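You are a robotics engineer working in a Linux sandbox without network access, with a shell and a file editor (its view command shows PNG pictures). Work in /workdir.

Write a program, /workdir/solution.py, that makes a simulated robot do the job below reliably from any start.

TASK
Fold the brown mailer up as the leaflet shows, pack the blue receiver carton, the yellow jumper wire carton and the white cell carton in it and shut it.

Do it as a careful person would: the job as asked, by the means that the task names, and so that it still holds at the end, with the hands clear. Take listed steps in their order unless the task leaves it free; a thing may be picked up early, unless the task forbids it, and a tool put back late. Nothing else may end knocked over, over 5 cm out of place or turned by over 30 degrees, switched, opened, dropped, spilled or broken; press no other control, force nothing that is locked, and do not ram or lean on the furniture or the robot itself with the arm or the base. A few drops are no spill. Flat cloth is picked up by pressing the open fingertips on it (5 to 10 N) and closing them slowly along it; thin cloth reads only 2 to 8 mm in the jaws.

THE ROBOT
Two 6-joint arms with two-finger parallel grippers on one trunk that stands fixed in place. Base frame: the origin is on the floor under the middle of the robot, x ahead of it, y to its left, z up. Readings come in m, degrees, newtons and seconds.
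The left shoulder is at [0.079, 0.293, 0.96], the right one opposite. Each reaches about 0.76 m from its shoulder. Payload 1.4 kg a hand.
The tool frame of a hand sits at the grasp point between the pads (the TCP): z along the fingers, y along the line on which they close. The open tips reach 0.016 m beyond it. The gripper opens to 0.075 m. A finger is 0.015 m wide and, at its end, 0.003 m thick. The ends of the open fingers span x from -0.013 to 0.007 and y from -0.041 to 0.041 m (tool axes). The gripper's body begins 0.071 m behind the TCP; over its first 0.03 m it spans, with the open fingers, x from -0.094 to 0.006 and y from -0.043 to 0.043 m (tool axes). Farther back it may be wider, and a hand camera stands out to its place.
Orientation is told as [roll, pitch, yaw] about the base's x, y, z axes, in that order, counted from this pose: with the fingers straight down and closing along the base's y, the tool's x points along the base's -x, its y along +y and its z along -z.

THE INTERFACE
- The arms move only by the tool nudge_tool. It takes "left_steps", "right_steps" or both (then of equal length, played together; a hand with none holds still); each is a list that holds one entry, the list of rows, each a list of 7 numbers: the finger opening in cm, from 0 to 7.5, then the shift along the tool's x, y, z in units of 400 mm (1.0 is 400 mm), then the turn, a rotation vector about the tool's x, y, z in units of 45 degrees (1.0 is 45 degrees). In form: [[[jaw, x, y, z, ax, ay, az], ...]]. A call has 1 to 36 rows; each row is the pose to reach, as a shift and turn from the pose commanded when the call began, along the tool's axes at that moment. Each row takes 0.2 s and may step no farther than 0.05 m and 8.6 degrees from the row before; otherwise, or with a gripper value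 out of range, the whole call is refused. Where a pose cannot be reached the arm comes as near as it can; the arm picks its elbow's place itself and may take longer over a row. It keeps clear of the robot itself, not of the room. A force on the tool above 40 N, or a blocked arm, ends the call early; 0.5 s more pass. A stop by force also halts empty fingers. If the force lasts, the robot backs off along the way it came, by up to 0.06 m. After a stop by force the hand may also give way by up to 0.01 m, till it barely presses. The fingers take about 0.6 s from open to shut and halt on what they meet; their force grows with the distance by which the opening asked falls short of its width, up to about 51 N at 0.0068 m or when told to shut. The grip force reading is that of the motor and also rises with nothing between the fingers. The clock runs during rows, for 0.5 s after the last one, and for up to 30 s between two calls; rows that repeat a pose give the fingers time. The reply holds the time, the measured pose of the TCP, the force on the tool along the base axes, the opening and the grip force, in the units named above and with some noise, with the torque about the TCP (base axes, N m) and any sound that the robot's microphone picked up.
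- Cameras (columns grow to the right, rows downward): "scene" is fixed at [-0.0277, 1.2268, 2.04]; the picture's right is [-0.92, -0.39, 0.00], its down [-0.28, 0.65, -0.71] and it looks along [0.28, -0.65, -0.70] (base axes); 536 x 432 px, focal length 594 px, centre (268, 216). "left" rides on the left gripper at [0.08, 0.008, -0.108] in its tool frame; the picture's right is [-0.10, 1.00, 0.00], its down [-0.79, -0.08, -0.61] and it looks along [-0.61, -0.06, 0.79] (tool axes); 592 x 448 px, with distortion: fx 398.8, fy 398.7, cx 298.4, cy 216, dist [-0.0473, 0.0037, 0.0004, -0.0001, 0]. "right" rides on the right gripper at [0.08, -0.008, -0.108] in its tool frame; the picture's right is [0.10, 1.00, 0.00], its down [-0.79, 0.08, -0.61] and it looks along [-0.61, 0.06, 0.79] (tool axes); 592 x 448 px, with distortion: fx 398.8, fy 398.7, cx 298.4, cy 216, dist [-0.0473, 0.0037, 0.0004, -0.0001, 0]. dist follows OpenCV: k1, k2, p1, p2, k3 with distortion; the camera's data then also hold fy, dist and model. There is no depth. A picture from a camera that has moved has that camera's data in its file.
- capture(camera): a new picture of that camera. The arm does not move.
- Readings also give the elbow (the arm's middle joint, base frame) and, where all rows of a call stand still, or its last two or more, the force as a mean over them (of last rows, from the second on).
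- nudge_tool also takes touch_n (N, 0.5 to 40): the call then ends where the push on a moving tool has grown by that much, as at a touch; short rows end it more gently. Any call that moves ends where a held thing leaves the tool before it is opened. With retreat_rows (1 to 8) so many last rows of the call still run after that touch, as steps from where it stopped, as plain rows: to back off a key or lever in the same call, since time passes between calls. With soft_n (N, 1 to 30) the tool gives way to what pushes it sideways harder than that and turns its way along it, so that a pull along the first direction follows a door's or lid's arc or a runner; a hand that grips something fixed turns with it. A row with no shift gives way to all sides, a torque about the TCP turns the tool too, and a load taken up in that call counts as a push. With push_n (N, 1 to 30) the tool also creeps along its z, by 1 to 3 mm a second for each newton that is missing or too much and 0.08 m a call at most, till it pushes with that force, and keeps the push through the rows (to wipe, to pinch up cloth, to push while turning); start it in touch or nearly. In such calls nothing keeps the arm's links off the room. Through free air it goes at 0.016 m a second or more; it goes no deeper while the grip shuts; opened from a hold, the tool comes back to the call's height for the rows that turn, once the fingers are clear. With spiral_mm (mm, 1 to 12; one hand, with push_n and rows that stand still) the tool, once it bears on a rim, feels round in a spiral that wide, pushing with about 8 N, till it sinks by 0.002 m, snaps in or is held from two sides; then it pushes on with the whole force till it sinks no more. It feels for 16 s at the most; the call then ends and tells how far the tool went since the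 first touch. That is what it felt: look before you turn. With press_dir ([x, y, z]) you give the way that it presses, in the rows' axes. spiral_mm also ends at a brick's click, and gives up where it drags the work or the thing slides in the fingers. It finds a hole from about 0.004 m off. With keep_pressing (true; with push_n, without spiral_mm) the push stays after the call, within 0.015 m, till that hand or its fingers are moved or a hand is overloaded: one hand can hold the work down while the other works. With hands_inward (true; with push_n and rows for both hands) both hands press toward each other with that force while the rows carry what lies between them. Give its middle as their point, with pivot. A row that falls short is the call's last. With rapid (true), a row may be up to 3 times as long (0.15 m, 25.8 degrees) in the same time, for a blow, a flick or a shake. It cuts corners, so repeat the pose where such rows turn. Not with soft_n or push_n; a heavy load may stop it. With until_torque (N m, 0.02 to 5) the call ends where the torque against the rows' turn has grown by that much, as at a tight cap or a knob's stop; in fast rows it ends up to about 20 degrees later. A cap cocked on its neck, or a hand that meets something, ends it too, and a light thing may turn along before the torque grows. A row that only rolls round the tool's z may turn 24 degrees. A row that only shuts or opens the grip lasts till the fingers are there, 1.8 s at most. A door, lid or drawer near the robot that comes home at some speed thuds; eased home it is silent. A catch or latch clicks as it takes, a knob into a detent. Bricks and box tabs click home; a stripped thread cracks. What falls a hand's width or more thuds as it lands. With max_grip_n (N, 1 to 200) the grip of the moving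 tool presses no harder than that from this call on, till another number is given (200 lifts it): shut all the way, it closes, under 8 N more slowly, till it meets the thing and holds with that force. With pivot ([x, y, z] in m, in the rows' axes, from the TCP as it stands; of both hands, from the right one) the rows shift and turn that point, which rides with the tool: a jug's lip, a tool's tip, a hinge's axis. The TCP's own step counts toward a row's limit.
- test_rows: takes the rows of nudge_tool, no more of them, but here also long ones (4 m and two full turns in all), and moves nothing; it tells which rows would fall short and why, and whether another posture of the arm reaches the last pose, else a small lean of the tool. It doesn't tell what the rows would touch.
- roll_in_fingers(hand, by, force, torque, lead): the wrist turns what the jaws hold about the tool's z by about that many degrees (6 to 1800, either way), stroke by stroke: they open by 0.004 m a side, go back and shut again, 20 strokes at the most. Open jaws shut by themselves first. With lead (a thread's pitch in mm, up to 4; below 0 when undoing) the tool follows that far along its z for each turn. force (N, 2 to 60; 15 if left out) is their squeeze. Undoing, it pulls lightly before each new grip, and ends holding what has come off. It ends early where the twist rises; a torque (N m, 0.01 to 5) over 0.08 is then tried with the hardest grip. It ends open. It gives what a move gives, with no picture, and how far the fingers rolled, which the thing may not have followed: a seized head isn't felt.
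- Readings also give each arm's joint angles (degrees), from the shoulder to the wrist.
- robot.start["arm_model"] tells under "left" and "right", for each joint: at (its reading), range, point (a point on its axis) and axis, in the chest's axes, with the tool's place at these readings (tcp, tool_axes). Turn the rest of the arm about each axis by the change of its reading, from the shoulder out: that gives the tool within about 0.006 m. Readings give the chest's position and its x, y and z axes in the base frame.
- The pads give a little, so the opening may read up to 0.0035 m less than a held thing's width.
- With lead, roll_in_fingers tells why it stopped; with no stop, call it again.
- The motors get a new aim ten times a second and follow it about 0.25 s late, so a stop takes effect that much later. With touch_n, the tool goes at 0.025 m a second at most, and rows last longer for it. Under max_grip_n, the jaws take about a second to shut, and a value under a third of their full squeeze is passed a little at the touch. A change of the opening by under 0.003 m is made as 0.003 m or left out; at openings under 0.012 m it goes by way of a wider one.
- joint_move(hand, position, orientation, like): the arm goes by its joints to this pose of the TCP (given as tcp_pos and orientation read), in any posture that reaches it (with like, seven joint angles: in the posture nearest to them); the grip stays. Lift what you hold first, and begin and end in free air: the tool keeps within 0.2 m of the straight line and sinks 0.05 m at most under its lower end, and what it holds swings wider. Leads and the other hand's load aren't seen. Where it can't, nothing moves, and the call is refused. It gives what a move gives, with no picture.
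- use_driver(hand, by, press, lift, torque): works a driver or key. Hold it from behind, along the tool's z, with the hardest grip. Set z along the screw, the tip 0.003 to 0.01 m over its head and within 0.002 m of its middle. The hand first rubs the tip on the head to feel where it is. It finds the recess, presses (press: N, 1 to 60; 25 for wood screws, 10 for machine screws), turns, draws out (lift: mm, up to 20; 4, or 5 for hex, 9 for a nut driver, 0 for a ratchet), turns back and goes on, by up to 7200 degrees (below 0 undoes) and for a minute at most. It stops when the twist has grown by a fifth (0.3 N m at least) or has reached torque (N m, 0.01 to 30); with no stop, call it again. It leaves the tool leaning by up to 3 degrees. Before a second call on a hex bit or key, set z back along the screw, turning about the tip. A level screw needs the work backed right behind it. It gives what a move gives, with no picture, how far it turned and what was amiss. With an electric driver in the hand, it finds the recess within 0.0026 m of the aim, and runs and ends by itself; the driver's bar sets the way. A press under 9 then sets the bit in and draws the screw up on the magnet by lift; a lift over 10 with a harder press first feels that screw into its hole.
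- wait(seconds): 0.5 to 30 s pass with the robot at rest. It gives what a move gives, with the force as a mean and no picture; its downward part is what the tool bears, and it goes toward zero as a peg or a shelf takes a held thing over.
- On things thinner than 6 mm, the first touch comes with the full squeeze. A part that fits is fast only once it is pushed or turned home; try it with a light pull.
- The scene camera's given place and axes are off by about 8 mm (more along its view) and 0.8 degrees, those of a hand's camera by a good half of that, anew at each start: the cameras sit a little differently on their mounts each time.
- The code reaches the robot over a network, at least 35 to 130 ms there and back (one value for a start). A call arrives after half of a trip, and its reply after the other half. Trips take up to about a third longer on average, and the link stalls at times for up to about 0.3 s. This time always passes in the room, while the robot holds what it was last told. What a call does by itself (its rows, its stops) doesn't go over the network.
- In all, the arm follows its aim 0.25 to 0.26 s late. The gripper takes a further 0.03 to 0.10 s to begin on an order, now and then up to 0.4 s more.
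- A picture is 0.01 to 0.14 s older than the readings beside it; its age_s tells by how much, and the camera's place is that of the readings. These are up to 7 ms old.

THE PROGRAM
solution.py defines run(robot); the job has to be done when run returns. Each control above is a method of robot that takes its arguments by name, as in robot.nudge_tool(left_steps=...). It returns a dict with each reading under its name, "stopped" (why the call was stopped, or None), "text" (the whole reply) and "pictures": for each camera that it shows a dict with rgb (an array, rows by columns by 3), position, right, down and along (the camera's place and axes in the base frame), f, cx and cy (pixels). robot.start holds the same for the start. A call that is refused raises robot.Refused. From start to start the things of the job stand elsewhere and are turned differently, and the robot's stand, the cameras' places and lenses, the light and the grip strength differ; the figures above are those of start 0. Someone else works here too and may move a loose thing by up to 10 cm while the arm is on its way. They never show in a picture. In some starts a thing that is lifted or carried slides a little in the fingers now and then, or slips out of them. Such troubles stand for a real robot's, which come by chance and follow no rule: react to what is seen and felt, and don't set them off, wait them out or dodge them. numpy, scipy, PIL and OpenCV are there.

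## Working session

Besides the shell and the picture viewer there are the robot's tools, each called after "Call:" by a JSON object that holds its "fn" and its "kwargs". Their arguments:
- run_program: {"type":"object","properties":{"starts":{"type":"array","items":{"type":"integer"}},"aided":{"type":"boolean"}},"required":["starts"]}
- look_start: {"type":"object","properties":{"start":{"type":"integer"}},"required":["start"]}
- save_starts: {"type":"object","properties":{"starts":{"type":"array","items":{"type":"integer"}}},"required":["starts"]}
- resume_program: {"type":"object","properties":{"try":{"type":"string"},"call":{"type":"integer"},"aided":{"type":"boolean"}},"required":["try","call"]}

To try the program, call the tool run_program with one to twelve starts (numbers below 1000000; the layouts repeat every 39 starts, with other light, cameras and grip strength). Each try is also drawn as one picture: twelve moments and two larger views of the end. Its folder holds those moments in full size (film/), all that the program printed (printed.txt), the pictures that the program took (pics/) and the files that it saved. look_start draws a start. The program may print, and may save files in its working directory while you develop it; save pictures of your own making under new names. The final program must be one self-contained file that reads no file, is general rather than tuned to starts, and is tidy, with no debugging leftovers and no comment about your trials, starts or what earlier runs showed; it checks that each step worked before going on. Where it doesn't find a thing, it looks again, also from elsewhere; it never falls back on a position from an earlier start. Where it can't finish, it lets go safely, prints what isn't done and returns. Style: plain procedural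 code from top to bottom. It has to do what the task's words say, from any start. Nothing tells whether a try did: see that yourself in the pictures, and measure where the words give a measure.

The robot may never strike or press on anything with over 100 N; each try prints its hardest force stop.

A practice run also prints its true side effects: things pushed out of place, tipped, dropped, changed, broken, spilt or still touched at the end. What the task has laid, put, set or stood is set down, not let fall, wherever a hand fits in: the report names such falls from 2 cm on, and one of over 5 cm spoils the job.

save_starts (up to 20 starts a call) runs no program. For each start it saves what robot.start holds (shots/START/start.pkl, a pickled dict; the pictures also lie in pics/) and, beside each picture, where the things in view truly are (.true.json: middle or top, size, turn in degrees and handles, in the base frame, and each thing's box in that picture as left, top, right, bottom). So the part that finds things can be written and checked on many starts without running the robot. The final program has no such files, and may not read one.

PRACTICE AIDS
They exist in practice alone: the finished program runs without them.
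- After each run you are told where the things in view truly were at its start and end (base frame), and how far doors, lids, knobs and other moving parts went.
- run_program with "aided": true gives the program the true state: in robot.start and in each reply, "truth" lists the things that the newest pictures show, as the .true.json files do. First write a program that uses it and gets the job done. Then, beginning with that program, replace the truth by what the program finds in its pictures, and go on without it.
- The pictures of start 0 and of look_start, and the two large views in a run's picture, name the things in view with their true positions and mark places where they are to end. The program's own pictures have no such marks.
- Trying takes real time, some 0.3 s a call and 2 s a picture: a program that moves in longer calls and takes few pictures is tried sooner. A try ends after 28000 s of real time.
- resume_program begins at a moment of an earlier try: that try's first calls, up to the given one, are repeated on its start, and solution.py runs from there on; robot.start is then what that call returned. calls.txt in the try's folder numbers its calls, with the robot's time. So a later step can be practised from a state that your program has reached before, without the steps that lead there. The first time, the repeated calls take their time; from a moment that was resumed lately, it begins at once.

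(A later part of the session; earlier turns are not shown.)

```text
truly, parts that move: brown mailer left inner wall turns from 90 (shut) to 0 (open) degrees: -0 at the start, -0 to 110.4 on the way, 89.2 at the end; brown mailer left wall top turns from 90 (shut) to 0 (open) degrees: -0 at the start, -0 to 99.1 on the way, 90.2 at the end; brown mailer left front ear turns from 90 (shut) to 0 (open) degrees: -0 at the start, -6.6 to 147.1 on the way, 89.5 at the end; brown mailer left outer wall turns from 90 (shut) to 0 (open) degrees: -0 at the start, -0 to 90.4 on the way, 89.6 at the end; brown mailer left back ear turns from 90 (shut) to 0 (open) degrees: 0 at the start, -27.9 to 153.3 on the way, 89.5 at the end; brown mailer front wall turns from 90 (shut) to 0 (open) degrees: 0 at the start, 0 to 138.1 on the way, 89.4 at the end; brown mailer back wall turns from 90 (shut) to 0 (open) degrees: -0 at the start, -0.1 to 147 on the way, 91 at the end; brown mailer left lid wing turns from 90 (shut) to 0 (open) degrees: 0 at the start, -2.2 to 157.2 on the way, 94.2 at the end
The mailer is folded, packed and shut.

start 446: the program ran to its end; ended at 1697 s after 761 calls; force stops 0; side effects: none; picture: runs/140_start446/film.png
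truly, at the start (base frame, m): brown mailer middle [0.371, 0.094, 0.741], turned -28.0 degrees; blue receiver carton middle [0.306, -0.109, 0.748], turned -163.0 degrees; brown mailer inside top [0.373, 0.097, 0.743], turned -28.0 degrees; yellow jumper wire carton middle [0.63, -0.095, 0.748], turned 175.0 degrees; white cell carton middle [0.508, -0.099, 0.749], turned 155.0 degrees; brown mailer left outer wall middle [0.263, 0.152, 0.741], turned to -0.0 degrees (shut 90.0, open 0.0); brown mailer left wall top middle [0.232, 0.168, 0.741], turned to -0.0 degrees (shut 90.0, open 0.0); brown mailer left back ear middle [0.313, 0.22, 0.741], turned to 0.0 degrees (shut 90.0, open 0.0); brown mailer left front ear middle [0.233, 0.072, 0.741], turned to -0.0 degrees (shut 90.0, open 0.0); brown mailer left inner wall middle [0.202, 0.184, 0.741], turned to -0.0 degrees (shut 90.0, open 0.0); brown mailer back wall middle [0.411, 0.169, 0.741], turned to -0.0 degrees (shut 90.0, open 0.0); brown mailer front wall middle [0.331, 0.019, 0.741], turned to 0.0 degrees (shut 90.0, open 0.0); brown mailer right front ear middle [0.429, -0.033, 0.741], turned to -0.0 degrees (shut 90.0, open 0.0); brown mailer left lid wing middle [0.36, 0.292, 0.741], turned to 0.0 degrees (shut 90.0, open 0.0); brown mailer lid middle [0.451, 0.243, 0.741], turned to -0.0 degrees (shut 90.0, open 0.0); brown mailer right outer wall middle [0.479, 0.036, 0.741], turned to -0.0 degrees (shut 90.0, open 0.0)
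truly, at the end (base frame, m): brown mailer middle [0.435, 0.153, 0.741], turned -86.0 degrees; brown mailer left wall top middle [0.429, 0.24, 0.804], turned to 91.3 degrees (shut 90.0, open 0.0); brown mailer left outer wall middle [0.429, 0.243, 0.773], turned to 89.6 degrees (shut 90.0, open 0.0); brown mailer left lid wing middle [0.431, 0.232, 0.779], turned to 89.0 degrees (shut 90.0, open 0.0); brown mailer front wall middle [0.381, 0.149, 0.773], turned to 89.4 degrees (shut 90.0, open 0.0); brown mailer tuck flap middle [0.384, 0.149, 0.772], turned to 88.1 degrees (shut 90.0, open 0.0); brown mailer lid middle [0.435, 0.153, 0.802], turned to 91.4 degrees (shut 90.0, open 0.0); brown mailer back wall middle [0.488, 0.156, 0.773], turned to 91.0 degrees (shut 90.0, open 0.0); brown mailer right wall top middle [0.44, 0.065, 0.805], turned to 81.3 degrees (shut 90.0, open 0.0); brown mailer right inner wall middle [0.44, 0.069, 0.775], turned to 98.0 degrees (shut 90.0, open 0.0); brown mailer right outer wall middle [0.441, 0.062, 0.773], turned to 89.6 degrees (shut 90.0, open 0.0); steel parts dish middle [0.08, -0.67, 0.781], turned 180.0 degrees
truly, parts that move: brown mailer left outer wall turns from 90 (shut) to 0 (open) degrees: -0 at the start, -0 to 90.4 on the way, 89.6 at the end; brown mailer left wall top turns from 90 (shut) to 0 (open) degrees: -0 at the start, -0.1 to 98.6 on the way, 91.3 at the end; brown mailer left back ear turns from 90 (shut) to 0 (open) degrees: 0 at the start, -28 to 152.5 on the way, 89.5 at the end; brown mailer left front ear turns from 90 (shut) to 0 (open) degrees: -0 at the start, -8 to 148.5 on the way, 89.5 at the end; brown mailer left inner wall turns from 90 (shut) to 0 (open) degrees: -0 at the start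, -0 to 109.1 on the way, 88 at the end; brown mailer back wall turns from 90 (shut) to 0 (open) degrees: -0 at the start, -0 to 147.1 on the way, 91 at the end; brown mailer front wall turns from 90 (shut) to 0 (open) degrees: 0 at the start, 0 to 138.8 on the way, 89.4 at the end; brown mailer right front ear turns from 90 (shut) to 0 (open) degrees: -0 at the start, -0.9 to 147 on the way, 89.5 at the end
The mailer is folded, packed and shut.

start 447: the program ran to its end; ended at 1817 s after 805 calls; force stops 0; side effects: none; picture: runs/140_start447/film.png
truly, at the start (base frame, m): brown mailer middle [0.5, 0.179, 0.741], turned 177.0 degrees; blue receiver carton middle [0.289, -0.176, 0.748], turned 48.0 degrees; brown mailer inside top [0.499, 0.175, 0.743], turned 177.0 degrees; yellow jumper wire carton middle [0.346, -0.081, 0.748], turned -59.0 degrees; white cell carton middle [0.585, -0.161, 0.749], turned 119.0 degrees; brown mailer right lid wing middle [0.387, 0.015, 0.741], turned to 0.0 degrees (shut 90.0, open 0.0); brown mailer tuck flap middle [0.485, -0.071, 0.741], turned to -0.0 degrees (shut 90.0, open 0.0); brown mailer right inner wall middle [0.308, 0.19, 0.741], turned to 0.0 degrees (shut 90.0, open 0.0); brown mailer right wall top middle [0.343, 0.188, 0.741], turned to 0.0 degrees (shut 90.0, open 0.0); brown mailer right outer wall middle [0.377, 0.186, 0.741], turned to -0.0 degrees (shut 90.0, open 0.0); brown mailer right back ear middle [0.384, 0.101, 0.741], turned to 0.0 degrees (shut 90.0, open 0.0); brown mailer lid middle [0.49, 0.009, 0.741], turned to -0.0 degrees (shut 90.0, open 0.0); brown mailer right front ear middle [0.393, 0.269, 0.741], turned to -0.0 degrees (shut 90.0, open 0.0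); brown mailer back wall middle [0.495, 0.093, 0.741], turned to -0.0 degrees (shut 90.0, open 0.0); brown mailer front wall middle [0.505, 0.264, 0.741], turned to 0.0 degrees (shut 90.0, open 0.0); brown mailer left lid wing middle [0.592, 0.003, 0.741], turned to 0.0 degrees (shut 90.0, open 0.0)
truly, at the end (base frame, m): brown mailer left wall top middle [0.436, 0.239, 0.805], turned to 89.4 degrees (shut 90.0, open 0.0); brown mailer left outer wall middle [0.436, 0.242, 0.773], turned to 89.6 degrees (shut 90.0, open 0.0); brown mailer left lid wing middle [0.438, 0.23, 0.779], turned to 90.0 degrees (shut 90.0, open 0.0); brown mailer front wall middle [0.385, 0.149, 0.773], turned to 89.4 degrees (shut 90.0, open 0.0); brown mailer tuck flap middle [0.388, 0.149, 0.772], turned to 88.2 degrees (shut 90.0, open 0.0); brown mailer lid middle [0.44, 0.151, 0.802], turned to 91.4 degrees (shut 90.0, open 0.0); brown mailer back wall middle [0.493, 0.153, 0.773], turned to 91.0 degrees (shut 90.0, open 0.0); brown mailer right wall top middle [0.442, 0.063, 0.805], turned to 80.8 degrees (shut 90.0, open 0.0); brown mailer right inner wall middle [0.442, 0.067, 0.775], turned to 98.5 degrees (shut 90.0, open 0.0); brown mailer right outer wall middle [0.442, 0.06, 0.773], turned to 89.6 degrees (shut 90.0, open 0.0); top left desk drawer middle [0.001, -0.406, 0.618], slid to 0.0 (shut 0.0, open 0.33)
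truly, parts that move: brown mailer right lid wing turns from 90 (shut) to 0 (open) degrees: 0 at the start, -0.1 to 154.2 on the way, 92 at the end; brown mailer tuck flap turns from 90 (shut) to 0 (open) degrees: -0 at the start, -0 to 121.4 on the way, 88.2 at the end; brown mailer right inner wall turns from 90 (shut) to 0 (open) degrees: 0 at the start, 0 to 109.5 on the way, 98.5 at the end; brown mailer right wall top turns from 90 (shut) to 0 (open) degrees: 0 at the start, -0.1 to 98.2 on the way, 80.8 at the end; brown mailer right outer wall turns from 90 (shut) to 0 (open) degrees: -0 at the start, -0 to 90.4 on the way, 89.6 at the end; brown mailer right back ear turns from 90 (shut) to 0 (open) degrees: 0 at the start, -35 to 159.9 on the way, 90 at the end; brown mailer lid turns from 90 (shut) to 0 (open) degrees: -0 at the start, -4.5 to 91.5 on the way, 91.4 at the end; brown mailer right front ear turns from 90 (shut) to 0 (open) degrees: -0 at the start, -5.2 to 148.7 on the way, 89.5 at the end
The mailer is folded, packed and shut.

start 448: the program ran to its end; ended at 1885 s after 812 calls; force stops 1, the hardest at 40 N; side effects: none; picture: runs/140_start448/film.png
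truly, at the start (base frame, m): brown mailer middle [0.426, 0.142, 0.741], turned -40.0 degrees; blue receiver carton middle [0.402, -0.057, 0.748], turned 145.0 degrees; brown mailer inside top [0.428, 0.145, 0.743], turned -40.0 degrees; yellow jumper wire carton middle [0.742, -0.156, 0.748], turned -54.0 degrees; white cell carton middle [0.551, -0.126, 0.749], turned 36.0 degrees; brown mailer left outer wall middle [0.332, 0.221, 0.741], turned to -0.0 degrees (shut 90.0, open 0.0); brown mailer left wall top middle [0.305, 0.243, 0.741], turned to -0.0 degrees (shut 90.0, open 0.0); brown mailer left front ear middle [0.286, 0.149, 0.741], turned to -0.0 degrees (shut 90.0, open 0.0); brown mailer left back ear middle [0.394, 0.278, 0.741], turned to 0.0 degrees (shut 90.0, open 0.0); brown mailer left inner wall middle [0.279, 0.265, 0.741], turned to -0.0 degrees (shut 90.0, open 0.0); brown mailer front wall middle [0.371, 0.077, 0.741], turned to 0.0 degrees (shut 90.0, open 0.0); brown mailer back wall middle [0.48, 0.208, 0.741], turned to -0.0 degrees (shut 90.0, open 0.0); brown mailer left lid wing middle [0.456, 0.338, 0.741], turned to 0.0 degrees (shut 90.0, open 0.0); brown mailer lid middle [0.534, 0.272, 0.741], turned to -0.0 degrees (shut 90.0, open 0.0); brown mailer right front ear middle [0.457, 0.006, 0.741], turned to -0.0 degrees (shut 90.0, open 0.0); brown mailer right outer wall middle [0.519, 0.064, 0.741], turned to -0.0 degrees (shut 90.0, open 0.0)
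truly, at the end (base frame, m): brown mailer middle [0.395, 0.113, 0.741], turned -75.0 degrees; brown mailer left wall top middle [0.372, 0.197, 0.804], turned to 91.2 degrees (shut 90.0, open 0.0); brown mailer left outer wall middle [0.371, 0.201, 0.773], turned to 89.6 degrees (shut 90.0, open 0.0); brown mailer left lid wing middle [0.376, 0.189, 0.779], turned to 93.0 degrees (shut 90.0, open 0.0); wing nut middle [0.18, -0.602, 0.784], turned 180.0 degrees; brown mailer lid middle [0.395, 0.113, 0.802], turned to 91.2 degrees (shut 90.0, open 0.0); steel parts dish middle [0.18, -0.62, 0.781], turned 180.0 degrees; brown mailer front wall middle [0.343, 0.099, 0.773], turned to 89.4 degrees (shut 90.0, open 0.0); brown mailer tuck flap middle [0.345, 0.099, 0.772], turned to 88.4 degrees (shut 90.0, open 0.0); brown mailer back wall middle [0.447, 0.126, 0.773], turned to 91.0 degrees (shut 90.0, open 0.0); top left desk drawer middle [0.051, -0.406, 0.618], slid to 0.0 (shut 0.0, open 0.33); brown mailer right wall top middle [0.418, 0.028, 0.805], turned to 80.7 degrees (shut 90.0, open 0.0); brown mailer right inner wall middle [0.417, 0.032, 0.775], turned to 98.5 degrees (shut 90.0, open 0.0); brown mailer right outer wall middle [0.419, 0.025, 0.773], turned to 89.6 degrees (shut 90.0, open 0.0); parts scale middle [-0.03, -0.65, 0.769], turned 180.0 degrees
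truly, parts that move: brown mailer left outer wall turns from 90 (shut) to 0 (open) degrees: -0 at the start, -0.1 to 90.4 on the way, 89.6 at the end; brown mailer left wall top turns from 90 (shut) to 0 (open) degrees: -0 at the start, -0.1 to 99.4 on the way, 91.2 at the end; brown mailer left front ear turns from 90 (shut) to 0 (open) degrees: -0 at the start, -3.6 to 151.9 on the way, 89.5 at the end; brown mailer left back ear turns from 90 (shut) to 0 (open) degrees: 0 at the start, -32.9 to 150.8 on the way, 89.5 at the end; brown mailer left inner wall turns from 90 (shut) to 0 (open) degrees: -0 at the start, -0.1 to 106.1 on the way, 88.2 at the end; brown mailer front wall turns from 90 (shut) to 0 (open) degrees: 0 at the start, 0 to 136.5 on the way, 89.4 at the end; brown mailer back wall turns from 90 (shut) to 0 (open) degrees: -0 at the start, -0.1 to 148.1 on the way, 91 at the end; brown mailer left lid wing turns from 90 (shut) to 0 (open) degrees: 0 at the start, -1.5 to 156.1 on the way, 93 at the end
The mailer is folded, packed and shut.
```

View /workdir/runs/140_start448/film.png

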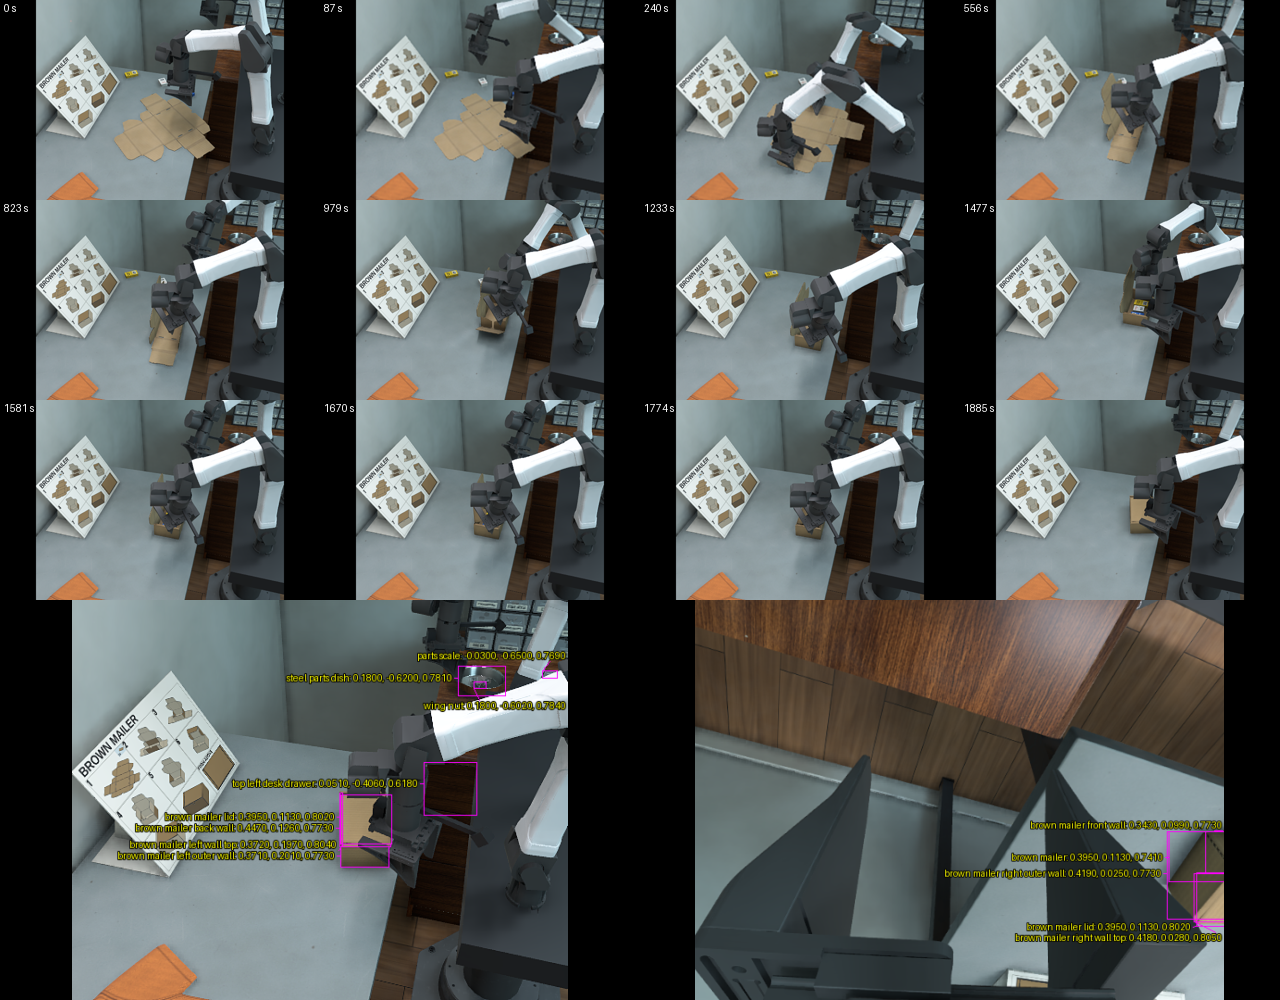

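```bash
cd /workdir && ls runs/140_start448 runs/140_start448/film; cat runs/140_start448/printed.txt | tail; grep -n -i "stop\|force" runs/140_start448/calls.txt | head -20; tail -5 runs/140_start448/calls.txt | cut -c1-300; ls runs/140_start448/pics | wc -l
```

```text
runs/140_start448:
calls.txt
film
film.png
pics
printed.txt
solution.py

runs/140_start448/film:
00_0s.png
01_87s.png
02_240s.png
03_556s.png
04_823s.png
05_979s.png
06_1233s.png
07_1477s.png
08_1581s.png
09_1670s.png
10_1774s.png
11_1885s.png
The mailer is folded, packed and shut.
808 1868.0 s nudge_tool
809 1868.1 s capture
810 1868.3 s capture
811 1882.6 s nudge_tool
812 1885.4 s nudge_tool
236
```

```bash
cd /workdir && cat src/g_lid.py
```

```text
# ----------------------------------------------------------------- the lid
# Angles of the lid and the tuck are counted from upright, toward the robot.

LID_CREASE = np.array([0.055, 0.0, 0.0647])


def leaning(angle):
    """The directions along a panel and out of its outer face."""
    axes = spin(Y, -angle)
    return axes[:, 2], axes[:, 0]


def hold_side(hand):
    """Presses the shut fingers on the top of a side wall, clear of the lid's way."""
    def at(up):
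        return hand_at(hand, bench, (-0.035, 0.093, up), 28, -15)

    bench = bench_of()
    travel(hand, backed_off(at(0.08), 0.06), 0.0)
    go(hand, at(0.076), rest=1)
    settle(hand)
    go(hand, at(0.067), (at(0.066), -16 * Z), speed=0.03, rest=2)
    log("hold", where(hand, bench))


def leave(hand):
    pose = arms[hand]["goal"]
    go(hand, pose, backed_off(shifted(pose, 0.01 * Z), 0.01), speed=0.05)
    go(hand, backed_off(shifted(pose, 0.01 * Z), 0.07))
    stand_by(hand)


def tuck_grip(bench, angle, out=0.048):
    corner = LID_CREASE + 0.1048 * leaning(-1)[0]
    return bench @ frame(spin(Y, -angle), corner) @ hand_at("right", np.eye(4), (0, out, 0.028), 0, -85, -90)


def crease_tuck(hand):
    """Takes the tuck by its right end and turns it down about its crease."""
    if not stands_at(*HOLDS[hand][1][:2], 0.02, 8):
        held_for(hand)
    free_front()
    look("left")
    hold_side("left")
    stand_by(hand)
    look(hand)
    bench, begin = bench_of(), angle_of("tuck")
    travel(hand, tuck_grip(bench, begin, 0.15), 0.04)
    go(hand, tuck_grip(bench, begin), speed=0.1, rest=1)
    settle(hand)
    pinch(hand, tuck_grip(bench, begin))
    log("tuck pinched", world["reply"][hand + "_grip_width"])
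    twist = np.r_[0, 0, 0, -0.2 * bench[:3, 1]]
    go(hand, *[(tuck_grip(bench, angle), twist) for angle in np.linspace(begin, 95, 13)[1:]], rest=1)
    mark("tuck", hand)
    go(hand, *[tuck_grip(bench, angle) for angle in np.linspace(95, 55, 6)])
    go(hand, tuck_grip(bench, 55), jaw=0.03, rest=2)
    go(hand, tuck_grip(bench, 55, 0.17))
    world["angles"]["tuck"] = 48.0
    stand_by(hand)
    leave("left")


def fold_wing(hand):
    def stage(angle):
        pose, way, jaw = flap_stage(hand, bench, 0.0793, 1, angle, 0.043, 0.12, 52,
                                    np.interp(angle, (0, 50, 130, 160), (-13, -20, -40, -50)))
        return shifted(pose, 0.002 * bench[:3, 0]), way, jaw

    bench = held_for(hand)
    beside(hand)
    top = 159 if angle_of("wing" + SIGN[hand]) < 60 else 168
    fold_flap(hand, stage, [backed_off(stage(-35)[0], 0.07), stage(-35)[0]], top)
    world["angles"]["wing" + SIGN[hand]] = 93.0


def across_lid(bench, point, roll):
    """The left hand with its jaws along the line ahead and its wrist rolled toward the robot."""
    return bench @ frame(spin(Y, -roll), point) @ tool((0, 0, 0), -90, -25) @ frame(origin=(-0.005, 0, 0))


def on_corner(bench, lid, tuck):
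    """The near fingertip on the tuck, the far one on the lid; the pose, the force it takes and the opening."""
    near = LID_CREASE + 0.1048 * leaning(lid)[0] + np.array([0.04, 0.0015]) @ leaning(lid + tuck)
    roll = np.interp(lid, (0, 35, 60), (8, 10, 32))
    jaw = (0.002 + 0.04 * np.sin(np.radians(tuck))) / np.cos(np.radians(lid - roll))
    jaw += np.interp(tuck, (75, 100), (0.012, 0))
    pose = across_lid(bench, near + spin(Y, -roll) @ X * jaw / 2, roll)
    force = -np.interp(tuck, (50, 100), (0.5, 4.3)) * leaning(lid + tuck)[1]
    force -= np.interp(lid, (25, 45), (0, 2.4)) * leaning(lid)[1]
    return pose, bench[:3, :3] @ force, jaw


def on_lid(bench, lid, jaw, roll):
    """The far fingertip on the lid; the pose, the way to push and the opening."""
    far = LID_CREASE + np.array([0.07, 0.0015]) @ leaning(lid)
    return across_lid(bench, far - spin(Y, -roll) @ X * jaw / 2, roll), -bench[:3, :3] @ leaning(lid)[1], jaw


def steer(hand, stages, plane):
    """Follows stages (pose, force, opening), adding the force within a plane that keeps the tips on their way."""
    extra = np.zeros(3)
    for pose, force, jaw in stages:
        go(hand, (pose, force + extra), speed=0.06, jaw=jaw, rest=1)
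        lag = (pose - true_pose(hand))[:3, 3]
        trace(hand, np.linalg.norm(extra), np.linalg.norm(lag))
        levers = jacobian_at(hand, arms[hand]["q"])[:3]
        extra = extra + 0.4 * np.linalg.solve(levers / STIFFNESS @ levers.T + 0.002 * np.eye(3), lag)
        extra -= plane * (extra @ plane)
        extra *= min(1, 2.5 / np.linalg.norm(extra))


def tuck_in(hand, bench):
    """Brings the lid down with one finger while the other bends the tuck in behind the front wall."""
    begin = np.clip(angle_of("lid"), 0, 55) * (angle_of("lid") > 10)
    first = on_corner(bench, begin, 45)[0]
    travel_round(hand, shifted(first, 0.04 * Z + 0.08 * bench[:3, 1]), 0.045)
    go(hand, shifted(first, 0.04 * Z), shifted(first, 0.01 * Z), rest=1)
    settle(hand)
    corners = ((3, 55), (8, 65), (14, 75), (20, 85), (26, 94), (32, 102), (38, 108), (44, 112), (50, 113), (55, 113),
               (59, 113), (63, 112))
    steer(hand, [on_corner(bench, max(lid, begin - tuck / 10), tuck) for lid, tuck in corners], bench[:3, 1])
    mark("l63", hand)
    lids = (66, 0.046, 32), (69, 0.047, 29), (72, 0.054, 22), (75, 0.06, 14), (79, 0.06, 8), (85, 0.06, 0)
    swing(hand, [on_lid(bench, *stage) for stage in lids], 4.5, 9, 0.003)


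def shut_lid(hand):
    """Closes the lid and presses it home; one that is nearly shut is only pressed, and harder."""
    hold_side("right")
    stand_by(hand)
    look(hand)
    bench, force = bench_of(), 13
    shut = on_lid(bench, 90, 0.06, 0)[0]
    if angle_of("lid") < 65:
        tuck_in(hand, bench)
    else:
        travel(hand, shifted(shut, 0.07 * Z), 0.06)
        go(hand, shifted(shut, 0.03 * Z), shifted(shut, 0.005 * Z), speed=0.05)
        force = 20
    go(hand, (shut, -force * Z), rest=2)
    mark("pressed", hand)
    ask("wait", seconds=30)
    let_go(hand)
    world["angles"].update(lid=90.0, tuck=90.0)
    stand_by(hand)
    leave("right")
```

```bash
cd /workdir && ls runs/140_start448/pics | grep png | tail -60 | tr '\n' ' '; echo; sed -n '600,812p' runs/140_start448/calls.txt | awk '{printf "%s:%s:%s  ", $1,$2,substr($4,1,3)}'; cat mont.py
```

```text
407_scene.png 448_left.png 449_scene.png 468_left.png 469_scene.png 472_right.png 473_scene.png 474_right.png 477_right.png 504_right.png 505_scene.png 506_right.png 511_right.png 525_right.png 542_left.png 543_scene.png 548_right.png 561_right.png 578_left.png 579_scene.png 582_right.png 583_scene.png 584_right.png 587_right.png 614_right.png 615_scene.png 616_right.png 633_right.png 634_scene.png 635_right.png 638_right.png 660_right.png 661_scene.png 662_right.png 665_left.png 666_scene.png 678_right.png 679_scene.png 703_right.png 704_scene.png 709_left.png 710_scene.png 722_left.png 723_scene.png 745_left.png 746_scene.png 751_left.png 752_scene.png 759_right.png 760_scene.png 775_right.png 776_scene.png 784_left.png 785_scene.png 810_left.png 811_scene.png 819_left.png 820_scene.png 852_left.png 853_scene.png 
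600:1440.2:nud  601:1441.4:nud  602:1442.7:nud  603:1444.0:nud  604:1445.2:nud  605:1448.7:nud  606:1450.2:nud  607:1457.0:nud  608:1458.3:nud  609:1459.6:nud  610:1460.9:nud  611:1462.1:nud  612:1463.8:nud  613:1465.7:nud  614:1467.1:nud  615:1469.4:nud  616:1476.6:nud  617:1476.7:cap  618:1476.8:cap  619:1477.8:cap  620:1484.9:nud  621:1488.0:nud  622:1488.2:cap  623:1488.3:cap  624:1492.3:nud  625:1494.2:nud  626:1495.4:nud  627:1496.7:nud  628:1497.9:nud  629:1499.2:nud  630:1502.4:nud  631:1505.1:nud  632:1506.3:nud  633:1508.2:nud  634:1511.6:nud  635:1511.7:cap  636:1511.9:cap  637:1517.3:nud  638:1519.8:nud  639:1521.0:nud  640:1522.3:nud  641:1523.7:nud  642:1525.0:nud  643:1526.0:nud  644:1527.1:nud  645:1528.2:nud  646:1529.3:nud  647:1530.3:nud  648:1531.4:nud  649:1532.5:nud  650:1533.5:nud  651:1534.7:nud  652:1535.7:nud  653:1536.9:nud  654:1538.0:nud  655:1539.0:nud  656:1540.1:nud  657:1560.8:wai  658:1563.9:nud  659:1569.1:nud  660:1569.2:cap  661:1569.4:cap  662:1574.1:nud  663:1575.6:nud  664:1577.1:nud  665:1580.7:nud  666:1580.8:cap  667:1581.0:cap  668:1585.4:nud  669:1587.3:nud  670:1588.5:nud  671:1589.8:nud  672:1591.0:nud  673:1594.2:nud  674:1595.6:nud  675:1596.9:nud  676:1598.1:nud  677:1599.4:nud  678:1601.3:nud  679:1601.4:cap  680:1601.6:cap  681:1606.7:nud  682:1609.2:nud  683:1610.4:nud  684:1611.7:nud  685:1613.0:nud  686:1614.1:nud  687:1615.2:nud  688:1616.3:nud  689:1617.3:nud  690:1618.4:nud  691:1619.5:nud  692:1620.5:nud  693:1621.6:nud  694:1622.7:nud  695:1623.8:nud  696:1624.9:nud  697:1625.9:nud  698:1627.0:nud  699:1647.6:wai  700:1650.8:nud  701:1655.6:nud  702:1655.7:cap  703:1655.9:cap  704:1662.4:nud  705:1663.9:nud  706:1665.5:nud  707:1669.5:nud  708:1669.6:cap  709:1669.9:cap  710:1673.8:nud  711:1675.1:nud  712:1676.4:nud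  713:1677.7:nud  714:1679.0:nud  715:1681.7:nud  716:1681.8:cap  717:1682.0:cap  718:1686.9:nud  719:1689.0:nud  720:1690.3:nud  721:1691.6:nud  722:1692.8:nud  723:1694.9:nud  724:1700.7:nud  725:1703.6:nud  726:1705.0:nud  727:1706.5:nud  728:1714.0:nud  729:1716.2:nud  730:1717.3:nud  731:1720.5:nud  732:1720.6:cap  733:1720.8:cap  734:1727.6:nud  735:1728.8:nud  736:1730.1:nud  737:1731.3:nud  738:1732.6:nud  739:1733.8:nud  740:1736.5:nud  741:1736.7:cap  742:1736.8:cap  743:1741.5:nud  744:1743.0:nud  745:1744.3:nud  746:1745.5:nud  747:1746.8:nud  748:1748.0:nud  749:1749.3:nud  750:1750.6:nud  751:1752.0:nud  752:1753.2:nud  753:1754.5:nud  754:1755.8:nud  755:1756.6:joi  756:1757.5:joi  757:1758.4:nud  758:1759.3:joi  759:1760.2:joi  760:1761.4:nud  761:1763.1:nud  762:1764.0:joi  763:1765.2:nud  764:1767.1:nud  765:1771.1:nud  766:1774.1:nud  767:1774.3:cap  768:1774.5:cap  769:1781.2:nud  770:1782.5:nud  771:1783.8:nud  772:1785.0:nud  773:1786.3:nud  774:1787.6:nud  775:1790.3:nud  776:1790.4:cap  777:1790.6:cap  778:1794.8:nud  779:1796.2:nud  780:1797.5:nud  781:1798.8:nud  782:1800.1:nud  783:1801.4:nud  784:1802.4:nud  785:1803.5:nud  786:1804.7:nud  787:1806.0:nud  788:1807.2:nud  789:1808.3:nud  790:1809.9:nud  791:1810.9:nud  792:1812.0:nud  793:1813.0:nud  794:1814.1:nud  795:1815.4:nud  796:1816.9:nud  797:1818.2:nud  798:1819.5:nud  799:1820.7:nud  800:1822.0:nud  801:1823.8:nud  802:1854.5:wai  803:1856.5:nud  804:1857.7:nud  805:1861.7:nud  806:1863.9:nud  807:1865.0:nud  808:1868.0:nud  809:1868.1:cap  810:1868.3:cap  811:1882.6:nud  812:1885.4:nud  import sys,glob
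from PIL import Image,ImageDraw
def mont(files,out,cols=4,sc=0.75,rot=False):
    ims=[Image.open(f).convert('RGB') for f in files]
    w=int(max(i.width for i in ims)*sc);h=int(max(i.height for i in ims)*sc)
    rows=(len(ims)+cols-1)//cols
    W=Image.new('RGB',(w*min(cols,len(ims)),h*rows))
    for k,(i,f) in enumerate(zip(ims,files)):
        i=i.resize((int(i.width*sc),int(i.height*sc)),Image.LANCZOS)
        ImageDraw.Draw(i).text((3,3),f.split('/')[-1][:-4],fill=(255,255,0))
        W.paste(i,((k%cols)*w,(k//cols)*h))
    W.save(out)
if __name__=='__main__':
    mont(sys.argv[3:],'/workdir/v/a.png',int(sys.argv[1]),float(sys.argv[2]))
```

```bash
cd /workdir && P=runs/140_start448/pics; python3 mont.py 4 0.6 $P/745_left.png $P/746_scene.png $P/751_left.png $P/752_scene.png $P/759_right.png $P/760_scene.png $P/775_right.png $P/776_scene.png $P/784_left.png $P/785_scene.png $P/810_left.png $P/811_scene.png $P/819_left.png $P/820_scene.png $P/852_left.png $P/853_scene.png
```

```text
(no output)
```

View /workdir/v/a.png

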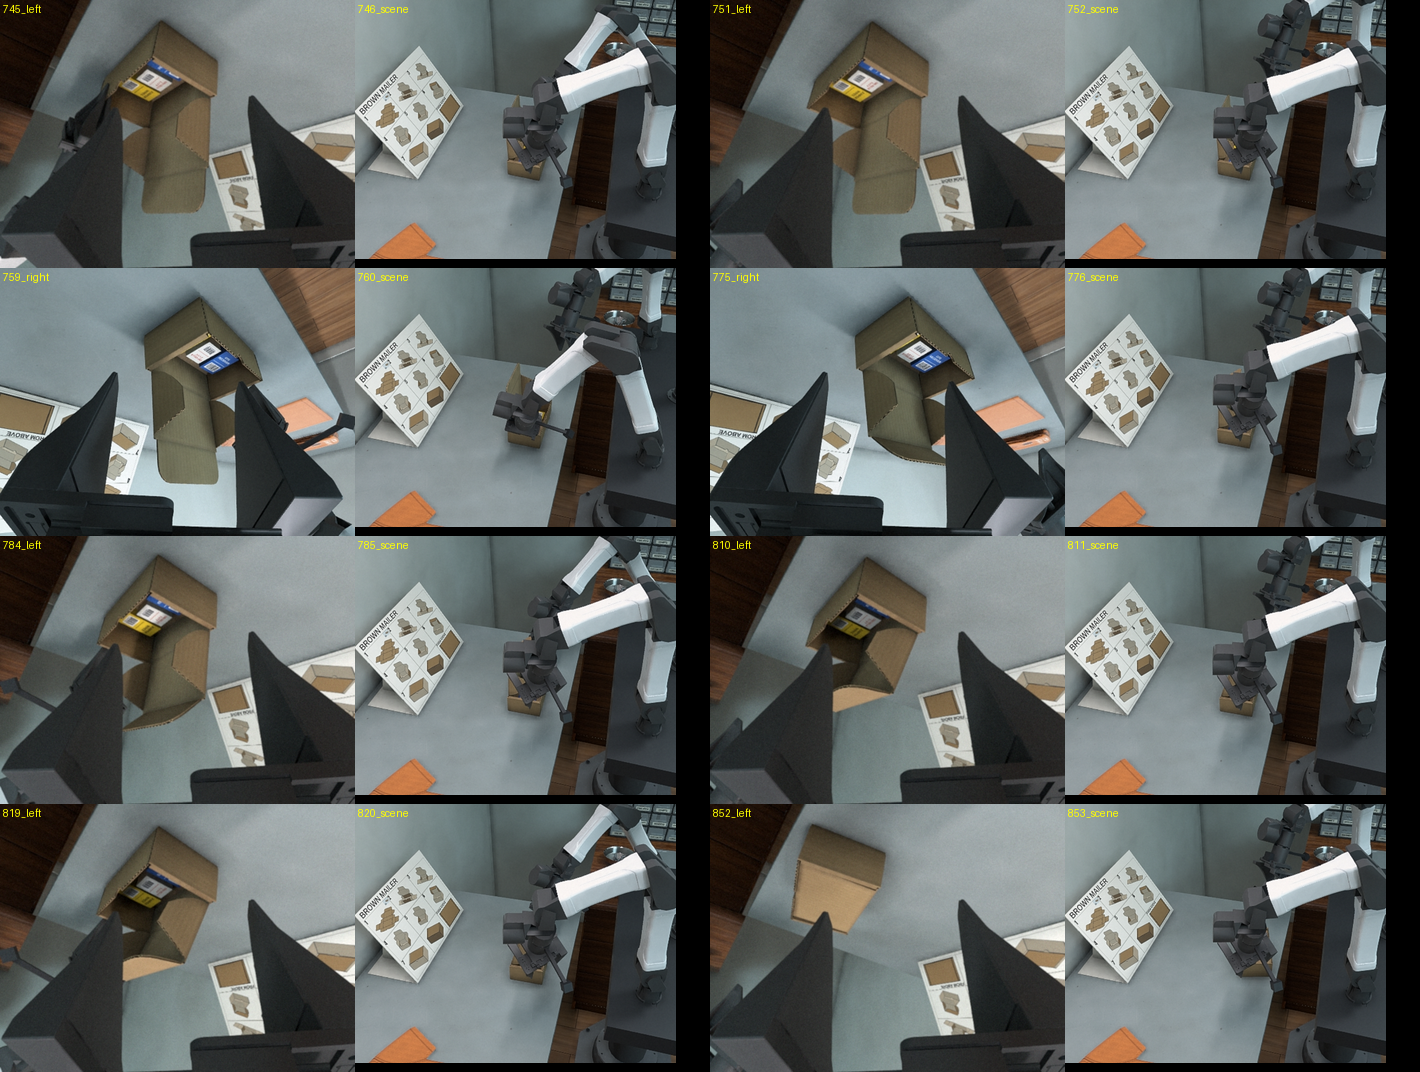

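```bash
cd /workdir && cat src/h_main.py; cat src/a_core.py
```

```text
# ------------------------------------------------------------------ the job

def choose_place():
    """Keeps the work within the stretch of table on which the things lie."""
    outline = outline_at(world["box"])
    corners = np.vstack([footprint(name, pose) for name, pose in world["cartons"].items()])
    world["near"] = min(walls_outline()[:, 0].min(), corners[:, 0].min())
    world["far"] = max(outline[:, 0].max(), corners[:, 0].max(), 0.62)
    world["right"] = min(-0.15, min(pose[1, 3] for pose in world["cartons"].values()))
    world["place"] = np.array([np.clip(world["far"] - 0.235, 0.4, 0.43), 0.13])


def find_things():
    find_mailer()
    find_cartons(*CARTONS)
    choose_place()


def lay_out_blank():
    """Brings the blank to the work place and refines the calibration there."""
    for _ in range(3):
        place_blank()
        if calibrate_again():
            return
        stand_by(*HANDS)
        look("right")


def raise_walls():
    stand_by(*HANDS)
    work("left", raise_back_wall, ("back",), 70)
    checkpoint("back")
    work("right", raise_front_wall, ("front", "back"), 72)


def fold_lid_flaps():
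    stand_by("left")
    look("left")
    for hand in ("right", "left"):
        work(hand, fold_wing, ("wing" + SIGN[hand], "lid"), 83)
    checkpoint("wings")
    work("right", crease_tuck, ("tuck", "lid"), 35)


def clear_hands():
    for hand in HANDS:
        travel_round(hand, park_pose(hand), 0.075)


def give_up():
    """Lets go of the mailer, puts a carton in the hand back where it lay and takes the hands away."""
    if "place" not in world:
        return
    with suppress(Exception):
        recover()
        if in_hand():
            lay_down(world["taken_at"])
        clear_hands()


JOB = (("find the mailer and the cartons", find_things),
       ("slide the blank to the work place", lay_out_blank),
       ("raise the back and front walls", raise_walls),
       ("fold the right side", lambda: fold_side("right")),
       ("fold the left side", lambda: fold_side("left")),
       ("pack the cartons", pack),
       ("fold the lid's wings and tuck", fold_lid_flaps),
       ("shut the lid", lambda: work("left", shut_lid, ("lid", "tuck"), 90)),
       ("park the hands", clear_hands))


def insist(stage):
    """Does a stage of the job; where a move is hindered, it clears the hands and goes on from what is done."""
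    for _ in range(2):
        with suppress(Hindered):
            return stage()
        log("INSIST")
        if "place" in world:
            recover()
    return stage()


def run(robot):
    set_up(robot)
    for number, (_, stage) in enumerate(JOB):
        try:
            insist(stage)
        except Exception as trouble:
            give_up()
            print(f"Stopped: {trouble}. Not done: " + "; ".join(name for name, _ in JOB[number:]) + ".")
            return
    print("The mailer is folded, packed and shut.")
import re
from contextlib import suppress
from functools import lru_cache
from itertools import permutations

import numpy as np
import cv2
from scipy.ndimage import map_coordinates
from scipy.optimize import least_squares
from scipy.spatial import ConvexHull
from scipy.spatial.distance import cdist
from scipy.spatial.transform import Rotation

HANDS = ("left", "right")
SIDE = {"left": -1, "right": 1}
TABLE = 0.740
BOARD = 0.003
TIP = np.array([0.0, 0.0, 0.016])
DOWN = np.diag([-1.0, 1.0, -1.0])
JOINTS = [0, 1, 3, 4, 5, 6]
STIFFNESS = np.array([80.0, 80.0, 80.0, 10.0, 10.0, 10.0])
FRICTION = np.radians([0.44, 1.47, 1.08, 1.28, 1.07, 1.02])
SAG = np.radians([0.0, -0.18, -0.18, 0.0, 0.0, 0.0])
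X, Y, Z = np.eye(3)
GRIPPER_BODY = np.array([(x, y, z) for x in (-0.094, 0.008) for y in (-0.045, 0.045) for z in (-0.075, -0.107)])
GRIPPER_CAMERA = np.array([(x, y, z) for x in (0.072, 0.104) for y in (-0.022, 0.022) for z in (-0.12, -0.152)])

world = {}
arms = {}


class Unfinished(Exception):
    """A step that could not be done."""


class Hindered(Exception):
    """A move that ended before its goal."""


# ---------------------------------------------------------------- geometry

def turn(vector):
    """The rotation matrix of a rotation vector."""
    return cv2.Rodrigues(np.asarray(vector, float))[0]


def spin(axis, degrees):
    return turn(np.asarray(axis, float) * np.radians(degrees))


def turn_of(matrix):
    return Rotation.from_matrix(matrix).as_rotvec()


def unit(vector):
    vector = np.asarray(vector, float)
    return vector / np.linalg.norm(vector, axis=-1, keepdims=True)


def frame(axes=np.eye(3), origin=(0, 0, 0)):
    result = np.eye(4)
    result[:3, :3] = axes
    result[:3, 3] = origin
    return result


def place(pose, points):
    return np.asarray(points, float) @ pose[:3, :3].T + pose[:3, 3]


def flat_frame(x, y, angle, z=TABLE):
    return frame(turn(Z * angle), (x, y, z))


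def heading(pose):
    return np.arctan2(pose[1, 0], pose[0, 0])


def wrap(angle):
    return (angle + np.pi) % (2 * np.pi) - np.pi


def blend(a, b, share):
    step = turn_of(b[:3, :3] @ a[:3, :3].T)
    return frame(turn(step * share) @ a[:3, :3], a[:3, 3] + share * (b[:3, 3] - a[:3, 3]))


def gap(a, b):
    """Distance in m and angle in degrees between two poses."""
    return (np.linalg.norm(a[:3, 3] - b[:3, 3]),
            np.degrees(np.linalg.norm(turn_of(a[:3, :3] @ b[:3, :3].T))))


def shifted(pose, step):
    return frame(pose[:3, :3], pose[:3, 3] + step)


# -------------------------------------------------------------- kinematics

def chain(hand, q):
    """A point and the direction of each joint's axis, and the pose of the fingertips, at the joint angles q."""
    arm = arms[hand]
    axes, origin = np.eye(3), arm["shift"]
    points, lines = np.empty((6, 3)), np.empty((6, 3))
    for i in range(6):
        point, line = arm["point"][i], arm["axis"][i]
        points[i], lines[i] = axes @ point + origin, axes @ line
        axes = axes @ turn(line * (q[i] - arm["at"][i]))
        origin = points[i] - axes @ point
    return points, lines, frame(axes, origin) @ arm["home"]


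def forward(hand, q):
    return chain(hand, q)[2]


def jacobian_at(hand, q):
    points, lines, pose = chain(hand, q)
    return np.vstack([np.cross(lines, pose[:3, 3] - points).T, lines.T])


def inverse(hand, pose, q):
    """Joint angles near q for a pose of the fingertips, and by how much they miss it."""
    low, high = arms[hand]["range"].T
    weight = np.array([1, 1, 1, 0.1, 0.1, 0.1])
    q = np.array(q, float)
    for _ in range(40):
        now = forward(hand, q)
        error = weight * np.r_[pose[:3, 3] - now[:3, 3], turn_of(pose[:3, :3] @ now[:3, :3].T)]
        if np.linalg.norm(error) < 1e-5:
            break
        jacobian = jacobian_at(hand, q) * weight[:, None]
        slope = jacobian.T @ error
        jacobian[:, ((q <= low) & (slope < 0)) | ((q >= high) & (slope > 0))] = 0
        step = jacobian.T @ np.linalg.solve(jacobian @ jacobian.T + 1e-5 * np.eye(6), error)
        if np.abs(step).max() < 1e-6:
            break
        q = np.clip(q + step * min(1, 0.3 / np.abs(step).max()), low, high)
    return q, np.linalg.norm(error)


def read_pose(hand):
    reply = world["reply"]
    axes = Rotation.from_euler("xyz", reply[hand + "_orientation"], degrees=True).as_matrix() @ DOWN
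    return frame(axes, reply[hand + "_tcp_pos"] + axes @ TIP + arms[hand]["shift"])


def read_joints(hand):
    q = np.radians(np.array(world["reply"][hand + "_joint angles"])[JOINTS])
    return inverse(hand, read_pose(hand), q)[0]


def true_pose(hand):
    """Where the fingertips are, by the readings and the calibration."""
    return forward(hand, read_joints(hand) + arms[hand]["offset"])


def set_up(robot):
    world.update(robot=robot, reply=robot.start, clicks=0, carrying=None, holder=None, creased=[], rolled=[],
                 cartons={}, packed={}, floor=0.0, angles={}, views=[], blanks=[], done=[])
    chest = np.array([0.0, 0.0, round(robot.start["chest position"][2], 3)])
    for hand in HANDS:
        model = robot.start["arm_model"][hand]
        axes = Rotation.from_matrix(np.array(model["tool_axes"]).T).as_matrix()
        arms[hand] = arm = {
            "at": np.radians(np.array(model["at"])[JOINTS]),
            "range": np.radians(np.array(model["range"])[JOINTS]),
            "point": np.array(model["point"])[JOINTS] + chest,
            "axis": unit(np.array(model["axis"])[JOINTS]),
            "home": frame(axes, model["tcp"] + chest + axes @ TIP),
            "offset": np.zeros(6),
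            "shift": np.zeros(3),
            "lead": np.zeros(6),
            "force": np.zeros(6),
            "jaw": 0.075,
            "mount": camera_mount(hand),
        }
        arm["q"] = read_joints(hand)
        arm["goal"] = arm["sent"] = forward(hand, arm["q"])


def camera_mount(hand):
    """The nominal pose of a hand's camera in the frame of the fingertips."""
    side = SIDE[hand]
    right, along = unit([0.1 * side, 1.0, 0.0]), unit([-0.6094, 0.0609 * side, 0.7905])
    axes = Rotation.from_matrix(np.array([right, np.cross(along, right), along]).T).as_matrix()
    return frame(axes, np.array([0.08, -0.008 * side, -0.108]) - TIP)


# ------------------------------------------------------------------ motion

def ask(control, **arguments):
    """Calls one of the robot's controls and counts the clicks that were heard."""
    reply = getattr(world["robot"], control)(**arguments)
    world["clicks"] += reply["text"].count("click")
    return reply


def play(aims, **options):
    """One call of rows (commanded pose, opening) for each moving hand; tells what cut it short, if anything."""
    to_tcp, steps = frame(origin=-TIP), {}
    for hand, rows in aims.items():
        back = np.linalg.inv(arms[hand]["sent"] @ to_tcp)
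        steps[hand + "_steps"] = [[]]
        for pose, jaw in rows[:36]:
            step = back @ pose @ to_tcp
            row = np.r_[100 * jaw, step[:3, 3] / 0.4, turn_of(step[:3, :3]) / np.radians(45)]
            steps[hand + "_steps"][0].append(row.tolist())
            arms[hand]["sent"], arms[hand]["jaw"] = pose, jaw
    reply = world["reply"] = ask("nudge_tool", **steps, **options)
    return reply["stopped"] or ("a pose was out of reach" if "out of reach" in reply["text"] else "")


def send(aims, **options):
    """Plays any number of rows. A stop also unloads the resting hand, which then gets its command again."""
    while any(aims.values()):
        aims, played = within_steps(aims), 36
        trouble = play(aims, **options)
        if trouble:
            resting = {hand: [(arms[hand]["sent"], arms[hand]["jaw"])] for hand in HANDS if hand not in aims}
            for _ in range(3):
                if all([adopt_pose(hand) for hand in HANDS]):
                    break
            if resting and play(within_steps(resting)) or "left the tool" not in trouble or world["carrying"]:
                for hand in aims:
                    synchronise(hand)
                raise Hindered(trouble)
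            played = max(1, int((re.findall(r"row (\d+)", trouble) or [1])[0]) - 1)
        aims = {hand: rows[played:] for hand, rows in aims.items()}


def adopt_pose(hand):
    """Makes the pose that the arm is commanded to known, by a joint move to where it stands; tells whether that ran through."""
    pose = arms[hand]["sent"] = forward(hand, read_joints(hand))
    angles = Rotation.from_matrix(pose[:3, :3] @ DOWN).as_euler("xyz", degrees=True)
    position = place(pose, -TIP) - arms[hand]["shift"]
    try:
        world["reply"] = ask("joint_move", hand=hand, position=position.tolist(), orientation=angles.tolist(),
                             like=world["reply"][hand + "_joint angles"])
    except world["robot"].Refused:
        log("REFUSED joint move", hand)
        return True
    return not world["reply"]["stopped"]


def synchronise(hand):
    """Gives up the arm's goal for the pose in which it stands."""
    arm = arms[hand]
    arm.update(q=read_joints(hand) + arm["offset"], lead=np.zeros(6), force=np.zeros(6))
    arm["goal"] = forward(hand, arm["q"])
    adopt_pose(hand)


def command(hand):
    """The pose to ask for, so that the soft joints come to rest at their goal and bear the wanted force."""
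    arm = arms[hand]
    low, high = arm["range"].T
    q = arm["q"] - arm["offset"] + arm["lead"] + SAG + strain(hand, arm["q"], arm["force"])
    return forward(hand, np.clip(q, low + 0.002, high - 0.002))


def plan(hand, stops, speed, jaw):
    """Rows through poses or (pose, force or wrench) pairs, with a lead on each joint that makes up for its friction."""
    arm = arms[hand]
    rows = []
    for stop in stops:
        pose, force = stop if isinstance(stop, tuple) else (stop, np.zeros(3))
        force = np.r_[force, np.zeros(6 - len(force))]
        begin, before = arm["goal"], arm["force"]
        distance, angle = gap(begin, pose)
        count = int(np.ceil(max(1, distance / (0.2 * speed) - 0.01, angle / 5.5, np.linalg.norm(force - before) / 3)))
        for share in np.arange(1, count + 1) / count:
            q = inverse(hand, blend(begin, pose, share), arm["q"])[0]
            limit = np.maximum(FRICTION, np.abs(arm["lead"]))
            arm["lead"] = np.clip(arm["lead"] + 8 * (q - arm["q"]), -limit, limit)
            if np.abs(q - arm["q"]).max() > 1e-3:
                arm["lead"] = np.clip(arm["lead"], -FRICTION, FRICTION)
            arm["q"], arm["force"] = q, before + share * (force - before)
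            rows.append((command(hand), jaw))
        arm["goal"] = pose
    return rows


def within_steps(aims):
    """Splits rows, for all hands alike, wherever one would step too far."""
    result = {hand: [] for hand in aims}
    last = {hand: arms[hand]["sent"] for hand in aims}
    for row in zip(*aims.values()):
        now = dict(zip(aims, row))
        parts = max(int(np.ceil((np.array(gap(last[hand], now[hand][0])) / (0.045, 8.0)).max())) for hand in aims)
        parts = max(parts, 1)
        for hand, (pose, jaw) in now.items():
            result[hand] += [(blend(last[hand], pose, (k + 1) / parts), jaw) for k in range(parts)]
            last[hand] = pose
    return result


def move(paths, speed=0.15, jaw=None, rest=0, **options):
    """Takes the fingertips of one hand or both through lists of poses."""
    aims = {}
    for hand, poses in paths.items():
        opening = jaw.get(hand) if isinstance(jaw, dict) else jaw
        rows = plan(hand, poses, speed, arms[hand]["jaw"] if opening is None else opening)
        aims[hand] = rows
    count = max(len(rows) for rows in aims.values()) + rest
    send({hand: rows + rows[-1:] * (count - len(rows)) for hand, rows in aims.items()}, **options)


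def go(hand, *poses, speed=0.2, jaw=None, rest=0):
    move({hand: list(poses)}, speed, jaw, rest)


def settle(hand):
    """Corrects what friction has left of a move through free air."""
    arm = arms[hand]
    for _ in range(4):
        if gap(true_pose(hand), forward(hand, arm["q"]))[0] < 0.0012:
            return
        error = arm["q"] - arm["offset"] - read_joints(hand)
        held = (arm["lead"] + error) * np.sign(error)
        fresh = np.sign(error) * np.maximum(held, 0.85 * FRICTION)
        arm["lead"] = np.where(np.abs(error) > np.radians(0.1), fresh, arm["lead"] * 0.8)
        send({hand: [(command(hand), arm["jaw"])] * 3})


def tool(position, yaw=0.0, pitch=0.0, roll=0.0):
    """A pose of the fingertips: straight down, then rolled, pitched and turned."""
    return frame(spin(Z, yaw) @ spin(Y, pitch) @ spin(X, roll) @ DOWN, position)


def bearing(hand, point):
    base = arms[hand]["point"][0]
    return np.degrees(np.arctan2(point[1] - base[1], point[0] - base[0]))


def solve(hand, pose, margin=3.0):
    """Joint angles for a pose that keep clear of the joints' limits, or None."""
    low, high = arms[hand]["range"].T
    for twist in (0.0, 1.5, -1.5):
        q, miss = inverse(hand, pose, np.array([np.radians(bearing(hand, pose[:3, 3])), 0.6, 1.6, 0.9, 1.57, twist]))
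        if miss < 1e-4 and np.minimum(q - low, high - q).min() > np.radians(margin):
            return q
    return None


def clear_of_shelf(pose):
    """Whether the gripper stays clear of the robot's own shelf."""
    corners = place(pose, np.vstack([GRIPPER_BODY, GRIPPER_CAMERA]))
    return bool(np.all((corners[:, 0] > 0.18) | (corners[:, 2] > 0.9) & (corners[:, 0] > 0.13)))


def fits(hand, pose, margin=8.0):
    """Whether the arm reaches a pose with room to spare."""
    return clear_of_shelf(pose) and solve(hand, pose, margin) is not None


def strain(hand, q, force):
    """How far the soft joints give under a force or a wrench."""
    return jacobian_at(hand, q)[:len(force)].T @ force / STIFFNESS


def can_press(hand, pose, force):
    """Whether a pose fits, also as it is asked for under a load, with the elbow bent enough to bear that."""
    q = solve(hand, pose) if fits(hand, pose) else None
    return q is not None and q[2] > np.radians(42) and clear_of_shelf(forward(hand, q + strain(hand, q, force)))


def joint_path(hand, begin, pose):
    """Poses from the joint angles begin to a pose, each joint turning evenly, no lower than the straight line."""
    end = solve(hand, pose, 0.5)
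    if end is None:
        raise Hindered("a pose was out of reach")
    shares = np.linspace(0, 1, 2 + int(np.abs(end - begin).max() / 0.1))[1:]
    poses = [forward(hand, begin + (end - begin) * share) for share in shares]
    for stop, share in zip(poses, shares):
        stop[2, 3] = max(stop[2, 3], forward(hand, begin)[2, 3] * (1 - share) + pose[2, 3] * share)
    return poses


def follow(hand, path, speed, jaw, rest):
    """A move through free air. Where the arm ends far from its goal, it gets its command anew."""
    go(hand, *path, speed=speed, jaw=jaw, rest=rest)
    arm = arms[hand]
    if np.abs(read_joints(hand) + arm["offset"] - arm["q"]).max() > np.radians(2.5):
        log("ASTRAY", hand, np.degrees(read_joints(hand) + arm["offset"] - arm["q"]).round(1))
        row = arm["sent"], arm["jaw"]
        adopt_pose(hand)
        send({hand: [row] * 3})


def travel(hand, pose, jaw=None, rest=0):
    follow(hand, joint_path(hand, arms[hand]["q"], pose), 0.25, jaw, rest)
```

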